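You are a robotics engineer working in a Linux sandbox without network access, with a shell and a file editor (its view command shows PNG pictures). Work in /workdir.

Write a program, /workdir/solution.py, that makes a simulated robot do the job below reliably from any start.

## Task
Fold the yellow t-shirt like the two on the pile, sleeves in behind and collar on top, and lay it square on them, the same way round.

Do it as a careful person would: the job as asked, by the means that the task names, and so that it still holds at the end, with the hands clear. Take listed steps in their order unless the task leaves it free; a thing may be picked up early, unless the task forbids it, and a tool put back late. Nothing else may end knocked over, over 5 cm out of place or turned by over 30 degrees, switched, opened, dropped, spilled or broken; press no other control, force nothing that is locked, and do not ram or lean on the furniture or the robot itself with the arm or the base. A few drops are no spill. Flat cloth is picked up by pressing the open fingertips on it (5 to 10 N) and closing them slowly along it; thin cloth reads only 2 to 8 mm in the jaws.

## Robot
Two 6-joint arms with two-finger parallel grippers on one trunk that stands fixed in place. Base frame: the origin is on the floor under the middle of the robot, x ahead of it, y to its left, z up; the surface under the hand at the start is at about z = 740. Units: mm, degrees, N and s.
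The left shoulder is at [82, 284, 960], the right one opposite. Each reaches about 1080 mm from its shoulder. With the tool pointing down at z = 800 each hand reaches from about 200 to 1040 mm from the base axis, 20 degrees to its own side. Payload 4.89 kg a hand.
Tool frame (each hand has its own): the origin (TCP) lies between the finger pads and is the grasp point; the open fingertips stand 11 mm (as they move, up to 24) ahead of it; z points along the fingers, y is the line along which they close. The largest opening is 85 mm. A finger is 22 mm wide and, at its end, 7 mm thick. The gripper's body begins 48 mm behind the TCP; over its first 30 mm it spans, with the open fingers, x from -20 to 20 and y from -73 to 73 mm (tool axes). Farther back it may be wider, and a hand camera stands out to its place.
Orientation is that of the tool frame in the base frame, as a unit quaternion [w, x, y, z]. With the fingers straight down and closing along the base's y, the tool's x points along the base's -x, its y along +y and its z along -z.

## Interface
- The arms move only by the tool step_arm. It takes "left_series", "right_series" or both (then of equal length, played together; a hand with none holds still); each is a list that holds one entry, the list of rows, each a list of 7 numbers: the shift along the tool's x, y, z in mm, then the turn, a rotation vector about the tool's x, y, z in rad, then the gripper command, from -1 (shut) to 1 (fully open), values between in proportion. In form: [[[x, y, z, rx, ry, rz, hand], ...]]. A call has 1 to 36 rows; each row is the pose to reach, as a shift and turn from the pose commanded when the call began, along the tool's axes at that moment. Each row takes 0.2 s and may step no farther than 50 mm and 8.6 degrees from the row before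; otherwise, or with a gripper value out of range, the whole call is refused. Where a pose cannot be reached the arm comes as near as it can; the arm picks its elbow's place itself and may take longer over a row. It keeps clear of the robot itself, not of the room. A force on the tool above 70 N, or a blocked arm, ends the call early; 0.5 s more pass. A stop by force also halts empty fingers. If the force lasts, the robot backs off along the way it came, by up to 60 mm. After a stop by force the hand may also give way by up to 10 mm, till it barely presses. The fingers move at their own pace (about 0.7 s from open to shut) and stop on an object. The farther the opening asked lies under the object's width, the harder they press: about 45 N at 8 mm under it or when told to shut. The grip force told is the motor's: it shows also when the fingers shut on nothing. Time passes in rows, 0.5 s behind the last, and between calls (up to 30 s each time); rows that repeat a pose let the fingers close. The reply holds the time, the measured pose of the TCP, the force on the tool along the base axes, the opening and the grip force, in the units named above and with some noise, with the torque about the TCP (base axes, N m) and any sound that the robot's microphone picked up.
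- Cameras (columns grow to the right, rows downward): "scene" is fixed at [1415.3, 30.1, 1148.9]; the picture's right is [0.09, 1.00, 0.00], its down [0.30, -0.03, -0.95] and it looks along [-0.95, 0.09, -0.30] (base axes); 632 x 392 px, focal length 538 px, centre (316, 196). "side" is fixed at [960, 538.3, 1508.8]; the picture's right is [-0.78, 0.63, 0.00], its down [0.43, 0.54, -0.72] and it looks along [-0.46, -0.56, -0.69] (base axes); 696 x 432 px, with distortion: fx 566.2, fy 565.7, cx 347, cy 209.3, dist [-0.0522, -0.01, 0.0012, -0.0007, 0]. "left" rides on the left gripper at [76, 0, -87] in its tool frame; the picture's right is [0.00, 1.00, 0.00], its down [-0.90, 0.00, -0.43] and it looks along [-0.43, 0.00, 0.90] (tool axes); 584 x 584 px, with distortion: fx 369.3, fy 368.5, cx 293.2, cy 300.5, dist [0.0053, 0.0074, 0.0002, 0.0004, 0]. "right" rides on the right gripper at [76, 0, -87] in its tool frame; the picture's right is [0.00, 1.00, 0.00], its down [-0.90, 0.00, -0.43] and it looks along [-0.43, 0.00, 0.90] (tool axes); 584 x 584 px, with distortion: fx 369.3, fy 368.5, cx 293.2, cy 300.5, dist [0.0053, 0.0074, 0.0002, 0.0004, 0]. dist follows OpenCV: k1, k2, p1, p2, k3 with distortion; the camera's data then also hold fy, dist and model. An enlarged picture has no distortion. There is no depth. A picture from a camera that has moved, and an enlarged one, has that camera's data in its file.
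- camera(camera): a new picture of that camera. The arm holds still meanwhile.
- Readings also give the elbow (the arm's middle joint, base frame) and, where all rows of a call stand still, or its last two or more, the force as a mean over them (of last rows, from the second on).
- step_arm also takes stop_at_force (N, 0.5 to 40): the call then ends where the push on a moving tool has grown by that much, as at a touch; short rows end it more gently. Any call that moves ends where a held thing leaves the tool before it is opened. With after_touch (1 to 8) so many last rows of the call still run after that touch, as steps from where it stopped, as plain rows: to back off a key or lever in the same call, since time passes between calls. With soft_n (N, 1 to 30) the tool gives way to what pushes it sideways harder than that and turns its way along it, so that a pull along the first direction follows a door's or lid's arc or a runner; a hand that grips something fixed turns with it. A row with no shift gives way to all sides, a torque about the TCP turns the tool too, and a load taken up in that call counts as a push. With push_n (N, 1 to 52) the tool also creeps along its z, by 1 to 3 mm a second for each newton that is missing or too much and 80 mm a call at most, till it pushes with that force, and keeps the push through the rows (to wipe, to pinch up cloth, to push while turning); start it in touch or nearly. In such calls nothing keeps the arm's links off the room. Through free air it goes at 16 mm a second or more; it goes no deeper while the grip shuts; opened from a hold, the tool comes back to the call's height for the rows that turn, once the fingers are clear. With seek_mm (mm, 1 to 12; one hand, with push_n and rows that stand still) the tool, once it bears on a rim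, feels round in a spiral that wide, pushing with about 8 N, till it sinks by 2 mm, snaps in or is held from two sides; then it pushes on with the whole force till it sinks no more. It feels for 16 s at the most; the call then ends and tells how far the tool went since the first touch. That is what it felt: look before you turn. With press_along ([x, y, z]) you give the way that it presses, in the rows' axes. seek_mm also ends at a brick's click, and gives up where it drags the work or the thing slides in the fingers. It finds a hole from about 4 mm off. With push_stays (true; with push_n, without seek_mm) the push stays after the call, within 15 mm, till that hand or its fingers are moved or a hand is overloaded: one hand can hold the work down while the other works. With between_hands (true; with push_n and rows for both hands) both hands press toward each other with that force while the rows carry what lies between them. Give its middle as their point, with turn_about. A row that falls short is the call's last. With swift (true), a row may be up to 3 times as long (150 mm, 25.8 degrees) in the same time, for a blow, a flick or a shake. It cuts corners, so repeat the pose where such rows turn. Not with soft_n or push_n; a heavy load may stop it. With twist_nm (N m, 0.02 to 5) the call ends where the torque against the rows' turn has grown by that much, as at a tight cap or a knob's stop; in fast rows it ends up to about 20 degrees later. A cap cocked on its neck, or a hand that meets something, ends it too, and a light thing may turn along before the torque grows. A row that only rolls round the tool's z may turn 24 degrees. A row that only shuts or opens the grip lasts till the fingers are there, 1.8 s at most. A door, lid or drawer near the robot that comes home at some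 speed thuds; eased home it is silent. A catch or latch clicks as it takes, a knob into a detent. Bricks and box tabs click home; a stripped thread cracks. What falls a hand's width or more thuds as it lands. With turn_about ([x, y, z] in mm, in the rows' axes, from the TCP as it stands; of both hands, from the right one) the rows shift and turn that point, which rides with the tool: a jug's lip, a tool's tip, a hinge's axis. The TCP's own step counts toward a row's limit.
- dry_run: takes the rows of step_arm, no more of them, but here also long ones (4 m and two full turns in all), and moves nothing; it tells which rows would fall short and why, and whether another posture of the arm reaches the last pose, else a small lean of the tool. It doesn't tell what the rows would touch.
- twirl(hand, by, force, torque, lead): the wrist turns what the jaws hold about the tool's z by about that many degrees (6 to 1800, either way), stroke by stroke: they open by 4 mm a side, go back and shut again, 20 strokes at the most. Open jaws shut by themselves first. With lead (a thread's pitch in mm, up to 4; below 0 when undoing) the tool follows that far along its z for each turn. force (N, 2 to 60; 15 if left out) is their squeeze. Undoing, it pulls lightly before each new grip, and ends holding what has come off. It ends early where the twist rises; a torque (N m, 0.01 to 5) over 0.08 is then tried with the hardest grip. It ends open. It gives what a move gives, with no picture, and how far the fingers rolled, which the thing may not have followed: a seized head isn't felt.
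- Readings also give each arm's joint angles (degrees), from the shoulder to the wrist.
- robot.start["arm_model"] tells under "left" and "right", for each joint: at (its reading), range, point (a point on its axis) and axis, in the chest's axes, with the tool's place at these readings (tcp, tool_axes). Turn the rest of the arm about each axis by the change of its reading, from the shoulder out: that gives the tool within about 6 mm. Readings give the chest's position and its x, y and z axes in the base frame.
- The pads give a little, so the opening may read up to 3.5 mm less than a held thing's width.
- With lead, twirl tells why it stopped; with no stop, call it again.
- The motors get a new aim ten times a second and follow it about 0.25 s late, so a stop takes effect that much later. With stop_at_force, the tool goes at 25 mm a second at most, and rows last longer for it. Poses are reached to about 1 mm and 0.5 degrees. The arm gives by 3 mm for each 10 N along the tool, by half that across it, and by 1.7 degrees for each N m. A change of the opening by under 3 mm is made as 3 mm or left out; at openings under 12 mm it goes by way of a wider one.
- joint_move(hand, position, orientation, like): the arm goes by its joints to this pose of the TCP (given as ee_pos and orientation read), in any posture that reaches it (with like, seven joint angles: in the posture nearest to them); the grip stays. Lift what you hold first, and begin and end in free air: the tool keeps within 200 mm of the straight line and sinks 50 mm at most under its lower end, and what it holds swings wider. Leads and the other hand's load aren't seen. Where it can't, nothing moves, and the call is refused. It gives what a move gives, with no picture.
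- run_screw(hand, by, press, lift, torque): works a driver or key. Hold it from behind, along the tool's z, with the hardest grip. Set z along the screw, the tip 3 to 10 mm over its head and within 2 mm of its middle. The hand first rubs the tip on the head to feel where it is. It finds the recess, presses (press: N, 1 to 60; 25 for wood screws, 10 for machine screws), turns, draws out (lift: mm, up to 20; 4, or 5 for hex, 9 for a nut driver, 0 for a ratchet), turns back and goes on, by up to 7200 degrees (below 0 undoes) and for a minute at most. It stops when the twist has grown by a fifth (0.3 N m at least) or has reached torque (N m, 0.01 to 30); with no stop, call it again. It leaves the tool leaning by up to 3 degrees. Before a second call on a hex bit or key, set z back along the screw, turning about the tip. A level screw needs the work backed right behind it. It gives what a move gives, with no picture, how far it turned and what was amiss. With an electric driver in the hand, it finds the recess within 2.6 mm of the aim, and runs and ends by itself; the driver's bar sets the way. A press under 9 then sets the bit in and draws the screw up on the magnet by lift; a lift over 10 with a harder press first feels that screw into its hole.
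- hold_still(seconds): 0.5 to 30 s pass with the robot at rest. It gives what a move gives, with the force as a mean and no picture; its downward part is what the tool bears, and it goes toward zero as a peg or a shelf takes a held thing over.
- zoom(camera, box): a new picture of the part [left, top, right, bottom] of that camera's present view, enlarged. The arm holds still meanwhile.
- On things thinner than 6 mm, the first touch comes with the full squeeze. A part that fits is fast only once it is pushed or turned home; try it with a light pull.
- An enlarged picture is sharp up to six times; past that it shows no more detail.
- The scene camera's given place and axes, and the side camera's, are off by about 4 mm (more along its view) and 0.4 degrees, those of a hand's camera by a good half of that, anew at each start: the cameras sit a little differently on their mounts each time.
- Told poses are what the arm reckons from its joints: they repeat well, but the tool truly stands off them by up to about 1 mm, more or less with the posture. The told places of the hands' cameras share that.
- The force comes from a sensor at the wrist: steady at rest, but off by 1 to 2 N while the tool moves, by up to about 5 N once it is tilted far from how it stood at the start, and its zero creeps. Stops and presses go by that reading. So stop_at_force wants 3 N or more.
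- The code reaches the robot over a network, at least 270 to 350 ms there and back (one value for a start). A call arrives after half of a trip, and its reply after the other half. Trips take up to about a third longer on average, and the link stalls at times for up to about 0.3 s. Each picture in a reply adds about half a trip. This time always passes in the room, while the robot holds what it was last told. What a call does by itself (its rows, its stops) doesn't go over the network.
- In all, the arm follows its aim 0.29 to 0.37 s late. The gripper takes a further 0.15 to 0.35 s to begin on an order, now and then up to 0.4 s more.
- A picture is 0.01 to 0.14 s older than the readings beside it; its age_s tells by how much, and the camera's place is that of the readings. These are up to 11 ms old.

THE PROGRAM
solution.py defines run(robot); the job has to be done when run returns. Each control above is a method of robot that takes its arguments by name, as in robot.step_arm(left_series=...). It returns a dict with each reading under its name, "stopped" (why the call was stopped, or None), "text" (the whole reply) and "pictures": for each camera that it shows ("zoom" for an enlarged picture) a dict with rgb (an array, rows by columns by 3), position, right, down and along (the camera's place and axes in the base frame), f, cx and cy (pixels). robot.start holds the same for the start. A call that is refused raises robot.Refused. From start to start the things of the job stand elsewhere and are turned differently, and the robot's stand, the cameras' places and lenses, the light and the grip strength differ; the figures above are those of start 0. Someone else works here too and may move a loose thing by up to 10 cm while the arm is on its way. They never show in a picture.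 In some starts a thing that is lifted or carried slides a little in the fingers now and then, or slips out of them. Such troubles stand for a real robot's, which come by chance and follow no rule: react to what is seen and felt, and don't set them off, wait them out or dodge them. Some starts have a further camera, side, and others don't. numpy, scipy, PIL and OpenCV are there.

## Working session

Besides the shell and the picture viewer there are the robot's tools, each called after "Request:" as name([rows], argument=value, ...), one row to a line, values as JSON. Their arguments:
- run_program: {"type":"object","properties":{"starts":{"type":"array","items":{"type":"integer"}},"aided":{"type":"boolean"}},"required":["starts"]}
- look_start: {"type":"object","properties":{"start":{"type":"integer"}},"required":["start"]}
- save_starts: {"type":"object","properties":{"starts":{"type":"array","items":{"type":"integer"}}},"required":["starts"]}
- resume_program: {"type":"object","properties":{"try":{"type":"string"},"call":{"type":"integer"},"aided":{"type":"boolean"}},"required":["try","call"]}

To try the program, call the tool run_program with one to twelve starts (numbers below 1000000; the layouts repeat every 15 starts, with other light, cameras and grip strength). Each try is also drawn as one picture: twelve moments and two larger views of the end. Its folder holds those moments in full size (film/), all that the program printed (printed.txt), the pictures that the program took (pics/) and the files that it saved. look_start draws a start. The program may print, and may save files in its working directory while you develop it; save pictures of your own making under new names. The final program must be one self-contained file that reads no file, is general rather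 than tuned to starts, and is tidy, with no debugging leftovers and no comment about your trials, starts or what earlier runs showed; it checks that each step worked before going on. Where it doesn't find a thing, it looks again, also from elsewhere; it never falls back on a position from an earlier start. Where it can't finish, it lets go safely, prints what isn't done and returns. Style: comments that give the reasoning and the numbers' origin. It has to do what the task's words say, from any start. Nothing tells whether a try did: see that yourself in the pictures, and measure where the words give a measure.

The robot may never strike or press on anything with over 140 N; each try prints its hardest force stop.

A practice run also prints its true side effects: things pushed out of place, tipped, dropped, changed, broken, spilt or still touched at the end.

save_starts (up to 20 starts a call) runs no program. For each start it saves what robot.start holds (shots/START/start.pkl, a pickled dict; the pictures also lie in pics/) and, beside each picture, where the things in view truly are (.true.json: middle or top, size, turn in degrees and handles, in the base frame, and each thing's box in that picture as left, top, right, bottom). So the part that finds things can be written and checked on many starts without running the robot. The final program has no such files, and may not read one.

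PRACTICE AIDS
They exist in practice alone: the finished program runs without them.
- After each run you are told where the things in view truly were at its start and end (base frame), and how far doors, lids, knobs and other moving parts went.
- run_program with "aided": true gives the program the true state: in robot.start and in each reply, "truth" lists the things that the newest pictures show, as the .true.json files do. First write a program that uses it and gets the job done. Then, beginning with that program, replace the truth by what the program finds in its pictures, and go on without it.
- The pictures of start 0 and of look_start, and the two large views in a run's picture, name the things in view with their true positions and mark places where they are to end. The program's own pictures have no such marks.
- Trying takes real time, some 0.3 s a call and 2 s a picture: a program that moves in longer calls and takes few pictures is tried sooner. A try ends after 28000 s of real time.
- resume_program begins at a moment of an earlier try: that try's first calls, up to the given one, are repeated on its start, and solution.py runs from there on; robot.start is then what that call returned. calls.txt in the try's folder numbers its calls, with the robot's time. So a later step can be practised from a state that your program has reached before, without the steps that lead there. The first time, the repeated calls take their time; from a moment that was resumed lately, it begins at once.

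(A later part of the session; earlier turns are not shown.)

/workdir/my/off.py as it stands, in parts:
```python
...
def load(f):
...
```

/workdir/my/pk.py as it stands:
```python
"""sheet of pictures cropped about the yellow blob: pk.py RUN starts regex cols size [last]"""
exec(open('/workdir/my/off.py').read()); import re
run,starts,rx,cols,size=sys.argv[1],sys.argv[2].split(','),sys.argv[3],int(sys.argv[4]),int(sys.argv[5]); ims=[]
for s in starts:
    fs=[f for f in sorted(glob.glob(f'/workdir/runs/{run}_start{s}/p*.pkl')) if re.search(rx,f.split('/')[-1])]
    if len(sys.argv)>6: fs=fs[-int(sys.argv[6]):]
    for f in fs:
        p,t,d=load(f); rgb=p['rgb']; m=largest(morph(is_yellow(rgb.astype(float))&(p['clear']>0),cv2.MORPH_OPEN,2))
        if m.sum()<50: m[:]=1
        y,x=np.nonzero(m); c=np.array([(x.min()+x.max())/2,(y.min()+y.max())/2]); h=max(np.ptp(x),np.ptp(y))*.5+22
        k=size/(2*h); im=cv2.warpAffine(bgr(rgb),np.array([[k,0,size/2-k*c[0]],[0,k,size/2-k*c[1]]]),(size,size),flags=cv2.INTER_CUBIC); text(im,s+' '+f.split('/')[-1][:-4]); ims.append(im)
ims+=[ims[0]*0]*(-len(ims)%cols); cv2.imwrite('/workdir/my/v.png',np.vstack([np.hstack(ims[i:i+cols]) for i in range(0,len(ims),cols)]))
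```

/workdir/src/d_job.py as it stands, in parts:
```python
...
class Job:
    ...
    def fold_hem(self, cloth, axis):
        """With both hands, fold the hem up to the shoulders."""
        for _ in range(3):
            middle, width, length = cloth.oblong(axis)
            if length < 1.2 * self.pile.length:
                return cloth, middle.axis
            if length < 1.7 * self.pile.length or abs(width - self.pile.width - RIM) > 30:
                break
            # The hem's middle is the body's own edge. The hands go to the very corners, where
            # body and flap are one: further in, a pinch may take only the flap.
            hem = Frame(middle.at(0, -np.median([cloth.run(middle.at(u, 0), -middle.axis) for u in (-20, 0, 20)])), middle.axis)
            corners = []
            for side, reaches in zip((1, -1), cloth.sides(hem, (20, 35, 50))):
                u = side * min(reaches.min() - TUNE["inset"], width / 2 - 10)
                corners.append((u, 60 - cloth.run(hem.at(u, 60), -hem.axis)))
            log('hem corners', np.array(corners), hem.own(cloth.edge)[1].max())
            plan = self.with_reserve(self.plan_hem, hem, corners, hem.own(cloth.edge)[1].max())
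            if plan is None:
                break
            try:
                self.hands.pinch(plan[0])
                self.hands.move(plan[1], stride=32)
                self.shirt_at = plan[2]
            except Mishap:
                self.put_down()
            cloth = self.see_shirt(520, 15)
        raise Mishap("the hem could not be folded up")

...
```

View /workdir/my/v.png

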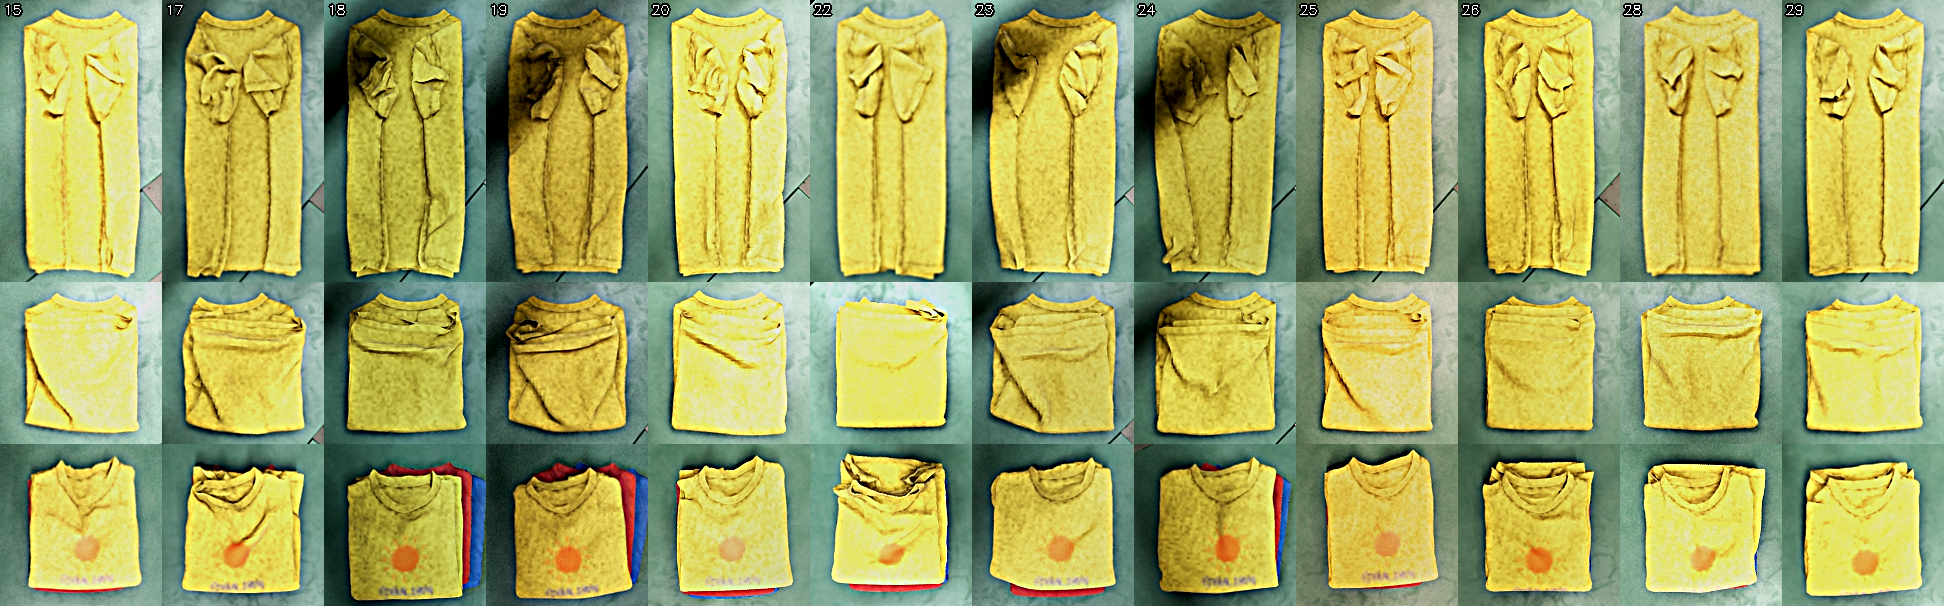

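```bash
cd /workdir; for s in 15 17 18 19 20 22 23 24 25 26 28 29; do echo -n "$s: "; grep -h "^fold_sides\|^fold_hem\|^hem corners\|^survey" runs/016_start$s/log.txt | sed 's/survey \[[^]]*\] \S*/P/; s/fold_sides \[[^]]*\] \S*/S/; s/fold_hem \[[^]]*\] \S*/H/;s/hem corners//' | tr '\n' ' '; echo; done; echo; sed -n '/^stack/,/^fault/p' runs/016_start19/log.txt | cut -c1-170 | sed 's/ real=[0-9]*//'
```

```text
15: P 179.7 216.8 780.8 739.5 S 187.5 435.9  [[80.0, -1.0], [-78.0, -10.0]] 432.9 H 185.5 230.8 ((0.6, 7), 15) 
17: P 180.5 221.5 779.9 739.1 S 192.5 434.0  [[83.0, -11.0], [-83.0, -7.0]] 434.0 H 196.0 230.5 ((0.2, 7), 85) 
18: P 180.8 219.5 781.5 739.9 S 193.0 437.7  [[80.0, -7.0], [-80.0, -4.0]] 435.8 H 189.0 229.5 ((0.2, 7), 15) 
19: P 178.3 217.8 780.6 739.5 S 196.5 435.9  [[77.0, 0.0], [-79.0, -3.0]] 435.9 H 196.0 227.6 ((0.2, 7), 50) 
20: P 182.3 219.8 779.8 738.9 S 186.0 441.6  [[75.0, -4.0], [-78.0, 3.0]] 441.8 H 189.0 239.7 ((0.2, 7), 15) 
22: P 176.7 216.3 780.6 739.8 S 181.5 444.1  [[75.0, -6.0], [-75.0, -3.0]] 441.0 H 183.0 215.4 ((1, 0), 15) 
23: P 179.9 218.4 780.7 739.2 S 207.0 436.9  [[77.0, 7.0], [-83.0, -3.0]] 437.4 H 202.5 229.3 ((0.2, 7), 85) 
24: P 178.9 217.5 781.1 739.5 S 198.5 436.5  [[70.0, 0.0], [-75.0, -4.0]] 436.3 H 197.5 237.1 ((0.2, 7), 85) 
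25: P 178.7 216.1 781.1 739.9 S 184.0 437.4  [[78.0, 0.0], [-77.0, -5.0]] 435.7 H 180.5 231.7 ((0.2, 7), 15) 
26: P 178.8 217.8 782.0 740.0 S 182.0 439.0  [[77.0, -3.0], [-76.0, -13.0]] 431.5 H 179.5 223.2 ((0.2, 7), 15) 
28: P 179.6 217.6 781.3 739.9 S 193.0 446.4  [[82.0, -2.0], [-86.5, 1.0]] 446.2 H 196.0 223.7 ((1, 0), 15) 
29: P 181.0 219.0 780.9 739.3 S 189.0 439.5  [[80.0, -6.0], [-80.0, -3.0]] 438.8 H 188.5 227.5 ((0.2, 7), 15) 

stack (1, 7)
t=342.5 #129 | r16 [780, -54, 857] F=[0.6, -0.8, -0.3] w=85.3 
t=347.4 #130 | r3 [779, -54, 759] F=[0.4, -1.7, 0.8] w=85.3 
t=358.8 #131 | r8 [806, -305, 768] F=[0.7, -0.8, 3.3] w=86.0 stopped in row 6 (right hand): the force on the tool changed by as much as was asked; the 
t=363.2 #132 | r3 [812, -377, 772] F=[0.1, -3.9, 4.7] w=86.8 stopped in row 3 (right hand): the force on the tool changed by as much as was asked; the 
t=365.5 #133 | r1 [814, -396, 773] F=[0.5, -3.1, 4.5] w=86.4 stopped in row 1 (right hand): the force on the tool changed by as much as was asked; the 
t=367.6 #134 | r1 [815, -405, 773] F=[0.8, -2.1, 5.5] w=86.8 stopped in row 1 (right hand): the force on the tool changed by as much as was asked; the 
t=369.4 #135 | r1 [816, -407, 772] F=[-0.8, -2.4, 5.3] w=86.8 stopped in row 1 (right hand): the force on the tool changed by as much as was asked; the 
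t=371.3 #136 | r4 [813, -373, 909] F=[0.0, -1.9, -0.3] w=85.3 
push_pile [0.1, -1.0] 330.5
t=374.8 #137 | r12 [795, -503, 1165] F=[-0.4, -0.2, 0.0] w=85.3 
pic p21_back #139 {'own_corners': [[915.0, -516.0, 793.0], [906.0, -583.0, 797.0], [782.0, -547.0, 809.0], [823.0, -463.0, 797.0]], 'neck': [906.0, -538.0, 791.0], 'top_z
see_stack [822.7, -515.4] 5.3 TRUE corners [[-113, -129], [-125, 53], [43, 80], [82, -112]] neck [-38.0, 67.0] top 38.0 pile [837.0, -504.0] -87.0
see_pile [825.9, -534.1] 3.1
return_pile
t=377.9 #140 | r1 [797, -522, 1168] F=[-0.8, -0.5, -0.3] w=85.3 
pic p22_back #142 {'own_corners': [[915.0, -516.0, 793.0], [906.0, -583.0, 797.0], [782.0, -547.0, 809.0], [823.0, -463.0, 797.0]], 'neck': [906.0, -538.0, 791.0], 'top_z
see_stack [825.9, -534.1] 3.1 TRUE corners [[-113, -129], [-125, 53], [43, 80], [82, -112]] neck [-38.0, 67.0] top 38.0 pile [837.0, -504.0] -87.0
flaws [0.44, 0.66, 0.2, 0.44, 0.4, 0.53, 0.5]
fault (np.float64(0.6616399963884289), "its edges are off the pile's") [-91.0, 107.4, -122.3, 96.9] -0.4 189.0 216.0 TRUE corners [[-113, -129], [-125, 53], [43, 80], [82
```

```bash
cd /workdir; for s in 26 28; do echo == $s; sed -n '/^fault/,$p' runs/016_start$s/log.txt | grep -v "^pull" | cut -c1-200 | sed 's/ real=[0-9]*//' | grep -B3 -A1 "^MISHAP stopped in row [0-9][0-9]" | cut -c1-170; done; rm -f my/v.png; python my/pk.py 016 17,18,22,23,26,28 '_o' 9 210 9
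```

```text
== 26
pic p26_o #142 {'own_corners': [[488.0, -55.0, 748.0], [333.0, 17.0, 752.0], [421.0, -273.0, 741.0], [428.0, -306.0, 741.0]], 'neck': [232.0, -378.0, 745.0], 'top_z': 780
plan_lay 20 [741.2, -258.7] ([290.0, -170.0], 170, (0, 0))
t=365.5 #143 | l36 [462, -74, 766] F=[0.6, 0.8, 2.4] w=6.0 | r36 [246, -356, 767] F=[1.0, -0.1, 0.4] w=6.0 stopped in row 33 (right hand): the force on the tool passed it
MISHAP stopped in row 33 (right hand): the force on the tool passed its limit at 70 N (the readings are from after the stop); the commanded pose is now the measured one
t=369.4 #144 | l14 [667, -57, 1104] F=[0.5, -0.1, -0.9] w=4.0 | r14 [605, -404, 1105] F=[0.3, -1.1, -0.3] w=4.0 
--
pic p29_o #160 {'own_corners': [[323.0, 47.0, 756.0], [527.0, -108.0, 747.0], [418.0, -377.0, 758.0], [421.0, -249.0, 753.0]], 'neck': [221.0, -365.0, 749.0], 'top_z': 77
plan_lay 20 [741.2, -258.7] ([290.0, -170.0], 170, (0, 180))
t=405.4 #161 | l24 [321, 13, 764] F=[-0.6, 0.5, 3.6] w=28.3 | r24 [406, -359, 767] F=[0.0, -0.2, 5.8] w=22.8 stopped in row 18 (right hand): the force on the tool passed 
MISHAP stopped in row 18 (right hand): the force on the tool passed its limit at 70 N (the readings are from after the stop); the commanded pose is now the measured one
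MISHAP a pinch missed the cloth
== 28
pic p30_o #174 {'own_corners': [[248.0, -123.0, 747.0], [337.0, -51.0, 767.0], [246.0, 135.0, 778.0], [532.0, 32.0, 743.0]], 'neck': [308.0, 116.0, 759.0], 'top_z': 807.0
plan_lay 20 [747.8, 58.5] ([280.0, -10.0], 180, (0, 0))
t=447.5 #175 | l36 [510, 37, 767] F=[-0.5, 0.5, 2.2] w=12.3 | r36 [272, -168, 765] F=[-0.9, 0.5, 1.2] w=9.1 stopped in row 35 (right hand): the force on the tool passed i
MISHAP stopped in row 35 (right hand): the force on the tool passed its limit at 70 N (the readings are from after the stop); the commanded pose is now the measured one
t=452.9 #176 | l16 [631, 138, 1103] F=[-0.8, -0.8, 0.3] w=2.1 | r16 [631, -158, 1104] F=[-1.0, -0.8, -0.1] w=4.0 
```

View /workdir/my/v.png

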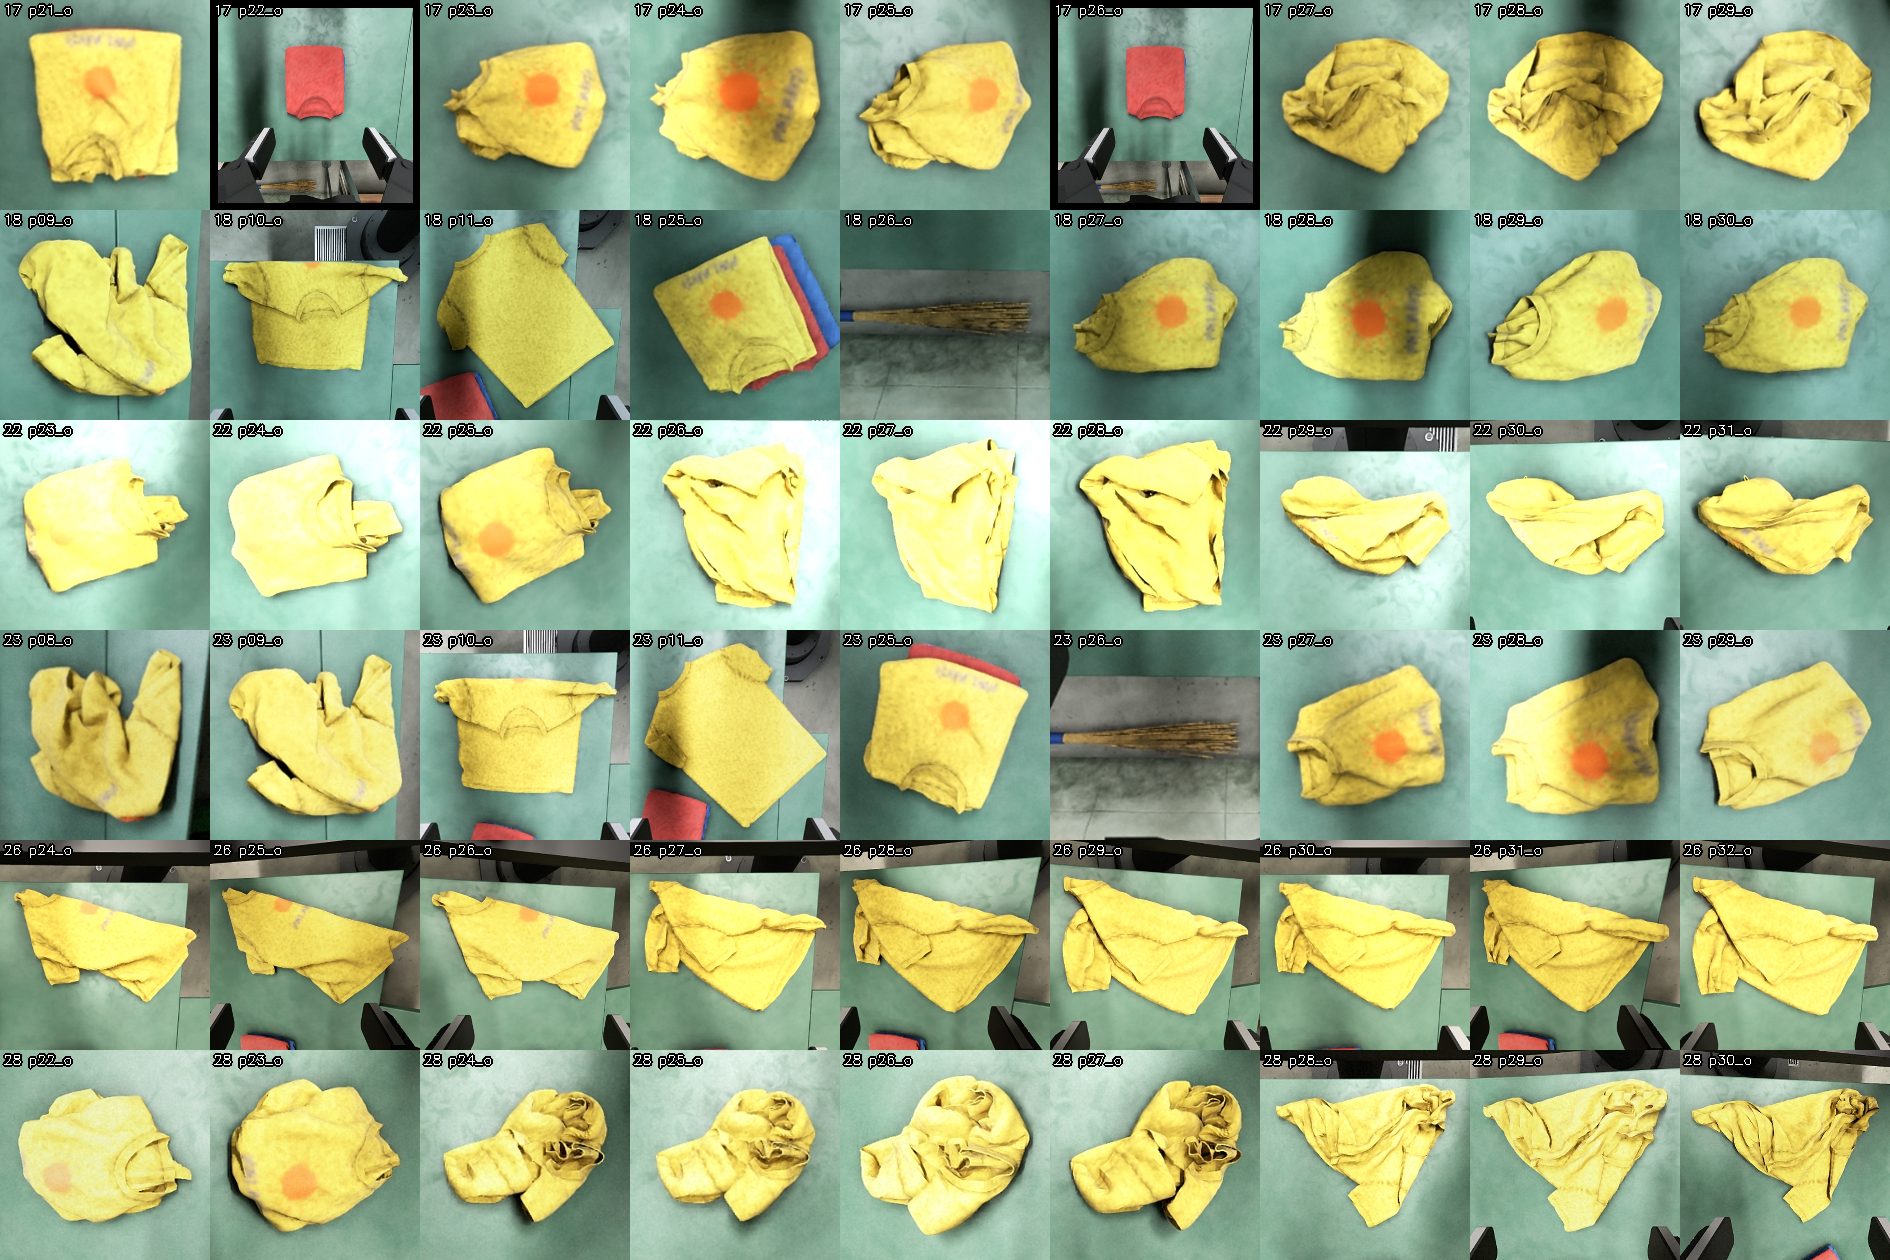

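```bash
cd /workdir; ls runs/016_start19/pics | tail -12 | tr '\n' ' '; ls runs/016_start19/film | tr '\n' ' '; echo; for s in 18 19 20 23 24; do echo == $s; grep -A100 "^fold_hem" runs/016_start$s/log.txt | grep "^t=.* | [lr][0-9]* [^|]*$\|^push\|^stack\|^see_pile\|^see_stack\|^fault" | sed '/^fault/,$d' | sed 's/ real=[0-9]*//; s/stopped in row/STOP/; s/(right hand.*//; s/TRUE.*pile/ true/; s/ w=[0-9.]*//' | grep -v "^t=.*, [0-9][0-9][0-9][0-9]\]\|^t=.*, 9[0-9][0-9]\]\|^t=.*, 8[0-9][0-9]\]" | cut -c1-110; done
```

```text
141_right.json 141_right.png 149_right.json 149_right.png 152_right.json 152_right.png 160_right.json 160_right.png 172_right.json 172_right.png 176_right.json 176_right.png 00_0s.png 01_19s.png 02_36s.png 03_74s.png 04_90s.png 05_110s.png 06_140s.png 07_168s.png 08_211s.png 09_270s.png 10_337s.png 11_380s.png 
== 18
see_pile [873.3, -490.1] 21.1
t=248.6 #102 | r3 [722, -547, 760] F=[-0.2, 0.0, 0.2] 
t=251.8 #103 | r2 [770, -529, 759] F=[-1.2, -1.0, 0.6] 
push_pile [0.9, 0.4] 20.0
see_pile [877.1, -489.8] 22.4
t=266.8 #109 | r3 [930, -617, 757] F=[0.6, -0.2, 0.3] 
t=281.0 #110 | r7 [804, -311, 759] F=[1.2, -1.0, -1.4] 
push_pile [-0.4, 0.9] 300.6
see_pile [762.0, -221.7] 26.1
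t=295.9 #116 | r3 [616, -294, 761] F=[-0.6, -0.6, 1.5] 
t=299.4 #117 | r2 [669, -268, 762] F=[-3.0, -2.1, 3.9] 
push_pile [0.9, 0.4] 28.1
see_pile [772.5, -215.0] 26.2
t=322.5 #125 | l32 [502, -342, 773] F=[-2.5, -1.6, 14.4] | r32 [599, -450, 770] F=[-4.9, -1.8, 18.9] w=14.1 
see_stack [772.5, -215.0] 26.2  true [777.0, -209.0] -65.0
stack (1, 7)
t=349.2 #132 | r3 [914, -144, 757] F=[0.1, -0.3, 0.0] 
t=352.7 #133 | r2 [860, -171, 759] F=[1.4, 0.5, -0.6] 
push_pile [-0.9, -0.4] 30.9
see_stack [744.8, -228.7] 26.2  true [747.0, -228.0] -63.0
see_pile [741.2, -234.9] 28.2
t=369.1 #139 | r3 [673, -108, 760] F=[-1.5, 0.3, 1.4] 
t=376.2 #140 | r7 [741, -233, 763] F=[-2.0, 0.5, 1.7] STOP 4 
t=382.1 #141 | r4 [793, -327, 768] F=[-1.2, 0.2, 5.0] STOP 3 
t=385.5 #142 | r2 [815, -369, 771] F=[-0.9, -0.1, 6.5] STOP 2 
t=387.5 #143 | r1 [822, -380, 772] F=[-0.3, -0.3, 5.7] STOP 1 
t=389.4 #144 | r1 [824, -383, 772] F=[-3.3, 3.0, 6.4] STOP 1 
push_pile [0.5, -0.9] 287.4
see_stack [873.5, -482.1] 28.2  true [881.0, -468.0] -65.0
see_pile [878.7, -497.0] 26.8
see_stack [878.7, -497.0] 26.8  true [881.0, -468.0] -65.0
== 19
see_pile [823.1, -523.7] 3.6
t=279.3 #114 | r3 [833, -666, 760] F=[-0.9, 0.1, -0.4] 
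t=295.2 #115 | r8 [808, -295, 760] F=[-1.8, -3.8, 4.9] 
push_pile [-0.1, 1.0] 340.0
see_pile [792.9, -194.6] 5.3
t=320.0 #123 | l31 [444, -366, 771] F=[-1.5, -1.7, 10.5] | r31 [531, -480, 767] F=[-3.0, -1.5, 14.4] w=22.4 
see_stack [792.9, -194.6] 5.3  true [798.0, -193.0] -85.0
stack (1, 7)
t=347.4 #130 | r3 [779, -54, 759] F=[0.4, -1.7, 0.8] 
t=358.8 #131 | r8 [806, -305, 768] F=[0.7, -0.8, 3.3] STOP 6 
t=363.2 #132 | r3 [812, -377, 772] F=[0.1, -3.9, 4.7] STOP 3 
t=365.5 #133 | r1 [814, -396, 773] F=[0.5, -3.1, 4.5] STOP 1 
t=367.6 #134 | r1 [815, -405, 773] F=[0.8, -2.1, 5.5] STOP 1 
t=369.4 #135 | r1 [816, -407, 772] F=[-0.8, -2.4, 5.3] STOP 1 
push_pile [0.1, -1.0] 330.5
see_stack [822.7, -515.4] 5.3  true [837.0, -504.0] -87.0
see_pile [825.9, -534.1] 3.1
see_stack [825.9, -534.1] 3.1  true [837.0, -504.0] -87.0
== 20
see_pile [791.3, -249.6] -21.2
t=244.3 #106 | r3 [939, -306, 756] F=[-0.1, -0.1, 0.2] 
t=248.9 #107 | r2 [855, -274, 758] F=[0.7, -1.0, 0.7] 
push_pile [-0.9, 0.4] 60.0
see_pile [730.7, -233.1] -18.4
t=271.4 #115 | l32 [354, -150, 765] F=[-0.6, -1.3, 9.8] | r32 [457, -252, 765] F=[-2.1, 0.7, 12.3] w=26.8 
see_stack [730.7, -233.1] -18.4  true [730.0, -235.0] -109.0
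stack (1, 7)
t=297.2 #122 | r3 [578, -182, 759] F=[1.3, 0.5, -0.2] 
t=302.0 #123 | r2 [666, -211, 762] F=[-4.0, 1.6, 7.4] 
push_pile [0.9, -0.3] 62.8
see_stack [790.3, -252.9] -18.4  true [786.0, -248.0] -104.0
see_pile [795.2, -248.4] -13.8
see_stack [795.2, -248.4] -13.8  true [786.0, -248.0] -104.0
== 23
see_pile [807.1, -484.8] -14.3
t=250.0 #104 | r3 [771, -623, 760] F=[0.3, 1.3, -0.5] 
t=265.2 #105 | r8 [858, -283, 760] F=[-1.8, -2.6, 5.7] 
push_pile [0.2, 1.0] 320.0
see_pile [876.3, -185.3] -12.7
t=280.7 #111 | r2 [1025, -220, 764] F=[2.1, -0.1, 0.5] 
t=286.5 #112 | r4 [908, -193, 757] F=[0.5, -1.1, 0.9] 
push_pile [-1.0, 0.2] 92.9
see_pile [780.6, -163.9] -12.8
t=305.7 #120 | l32 [450, -321, 771] F=[-3.9, -2.1, 16.9] | r32 [556, -423, 766] F=[-2.7, -1.6, 11.9] w=25.5 
see_stack [780.6, -163.9] -12.8  true [781.0, -162.0] -103.0
stack (1, 7)
t=332.1 #127 | r3 [810, -26, 758] F=[0.9, -1.5, 2.8] 
t=346.6 #128 | r8 [737, -354, 761] F=[1.5, 3.2, 10.3] 
push_pile [-0.2, -1.0] 306.9
see_stack [712.3, -463.1] -12.8  true [709.0, -458.0] -105.0
see_pile [706.7, -472.3] -14.9
t=361.8 #134 | r3 [550, -430, 759] F=[1.7, -0.5, 1.3] 
t=368.1 #135 | r3 [679, -464, 760] F=[-0.8, 0.6, 4.1] 
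push_pile [1.0, -0.3] 100.2
see_stack [803.5, -498.0] -14.9  true [800.0, -485.0] -107.0
see_pile [806.9, -500.1] -15.3
see_stack [806.9, -500.1] -15.3  true [800.0, -485.0] -107.0
== 24
see_pile [892.0, -500.6] 14.0
t=253.0 #103 | r3 [736, -539, 759] F=[1.0, -1.2, -0.5] 
t=256.8 #104 | r2 [805, -522, 761] F=[-3.0, -3.1, 5.5] 
push_pile [1.0, 0.2] 40.0
see_pile [918.5, -491.4] 15.8
t=273.1 #110 | r3 [956, -622, 756] F=[0.0, 0.2, -0.5] 
t=287.0 #111 | r7 [867, -309, 756] F=[-0.2, -1.1, -1.0] 
push_pile [-0.3, 1.0] 296.9
see_pile [831.8, -211.2] 20.4
t=301.2 #117 | r3 [681, -268, 759] F=[0.1, -1.5, 0.2] 
t=304.6 #118 | r2 [738, -246, 761] F=[-3.0, -3.1, 5.1] 
push_pile [0.9, 0.3] 28.8
see_pile [848.6, -202.4] 21.6
t=326.9 #126 | l32 [518, -374, 771] F=[-3.0, -1.0, 12.1] | r32 [615, -478, 768] F=[-1.8, 0.6, 14.0] w=20.7 
see_stack [848.6, -202.4] 21.6  true [851.0, -200.0] -70.0
stack (1, 7)
t=353.1 #133 | r3 [990, -145, 758] F=[0.2, -1.2, -0.3] 
t=357.9 #134 | r3 [900, -181, 757] F=[0.4, 0.3, -0.8] 
push_pile [-0.9, -0.4] 69.6
see_stack [784.0, -228.1] 21.6  true [782.0, -233.0] -67.0
see_pile [776.5, -236.8] 24.7
t=373.7 #140 | r3 [718, -109, 759] F=[-0.4, -0.3, 0.6] 
t=387.4 #141 | r7 [852, -396, 766] F=[-2.9, 6.9, 13.7] 
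push_pile [0.4, -0.9] 287.9
see_stack [896.6, -498.5] 24.7  true [907.0, -487.0] -62.0
see_pile [907.6, -511.8] 26.3
see_stack [907.6, -511.8] 26.3  true [907.0, -487.0] -62.0
```

```bash
cd /workdir; rm -f my/v.png; python - <<'E'
import cv2,numpy as np,glob
rows=[]
for s in (1,6,21):
    ims=[]
    for f in sorted(glob.glob(f'/workdir/shots/{s}/pics/*.png')):
        im=cv2.imread(f); k=400/im.shape[0]; im=cv2.resize(im,None,fx=k,fy=k); cv2.putText(im,f'{s} '+f.split('/')[-1],(5,18),0,.6,(0,0,255),2); ims.append(im)
    r=np.hstack(ims); rows.append(r)
W=max(r.shape[1] for r in rows); cv2.imwrite('my/v.png',np.vstack([np.pad(r,((0,0),(0,W-r.shape[1]),(0,0))) for r in rows]))
E
python - <<'E'
import pickle,numpy as np
for s in (1,6):
    d=pickle.load(open(f'/workdir/shots/{s}/start.pkl','rb')); print(s,{k:d[k] for k in d if any(x in k for x in('ee_pos','elbow','joint'))}); print({c:np.round(p['position']).tolist() for c,p in d['pictures'].items()})
E
cat shots/6/pics/*scene*.true.json | cut -c1-900
```

```text
1 {'left_ee_pos': [473.7, -27.8, 1105.5], 'left_joint angles': [34.6, 14.1, 0.0, 79.6, 93.7, 90.0, 34.5], 'left_elbow': [141.0, 356.0, 1372.0], 'right_ee_pos': [435.5, -541.6, 1004.7], 'right_joint angles': [-37.9, -13.6, 0.0, 122.4, 108.9, 90.0, -37.9], 'right_elbow': [-13.9, -352.9, 1373.0]}
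{'scene': [1338.0, -501.0, 1052.0], 'right': [360.0, -542.0, 1091.0], 'left': [398.0, -28.0, 1192.0], 'side': [692.0, -833.0, 1484.0]}
6 {'left_ee_pos': [473.2, -26.3, 1105.7], 'left_joint angles': [34.5, 13.9, 0.0, 79.8, 93.6, 90.0, 34.5], 'left_elbow': [140.0, 356.1, 1372.7], 'right_ee_pos': [463.0, -531.1, 1018.5], 'right_joint angles': [-34.1, -10.6, 0.0, 118.0, 107.4, 90.0, -34.1], 'right_elbow': [-1.1, -369.9, 1378.0]}
{'scene': [1091.0, 105.0, 1088.0], 'right': [387.0, -531.0, 1105.0], 'left': [398.0, -26.0, 1192.0], 'side': [1012.0, -566.0, 1364.0]}
{"time_s": 0.0, "things": [{"name": "yellow t-shirt", "centre": [599.0, -295.0, 762.0], "corners": [[721.0, -216.0, 742.0], [553.0, -203.0, 745.0], [499.0, -357.0, 760.0], [680.0, -425.0, 746.0]], "top_z": 809.0, "own_corners": [[636.0, -306.0, 742.0], [650.0, -287.0, 741.0], [600.0, -204.0, 741.0], [691.0, -395.0, 743.0]], "lies_open": 0.27, "neck": [593.0, -345.0, 741.0], "box": [103, 275, 307, 392]}, {"name": "folded red t-shirt", "centre": [560.0, -9.0, 771.0], "size": [189.0, 229.0, 21.0], "yaw": 93.0, "tilt": 0, "foot_top_z": [761.0, 782.0], "box": [359, 318, 554, 392]}, {"name": "folded blue t-shirt", "centre": [548.0, -15.0, 750.0], "size": [189.0, 229.0, 21.0], "yaw": 91.0, "tilt": 0, "foot_top_z": [738.0, 762.0]}]}
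```

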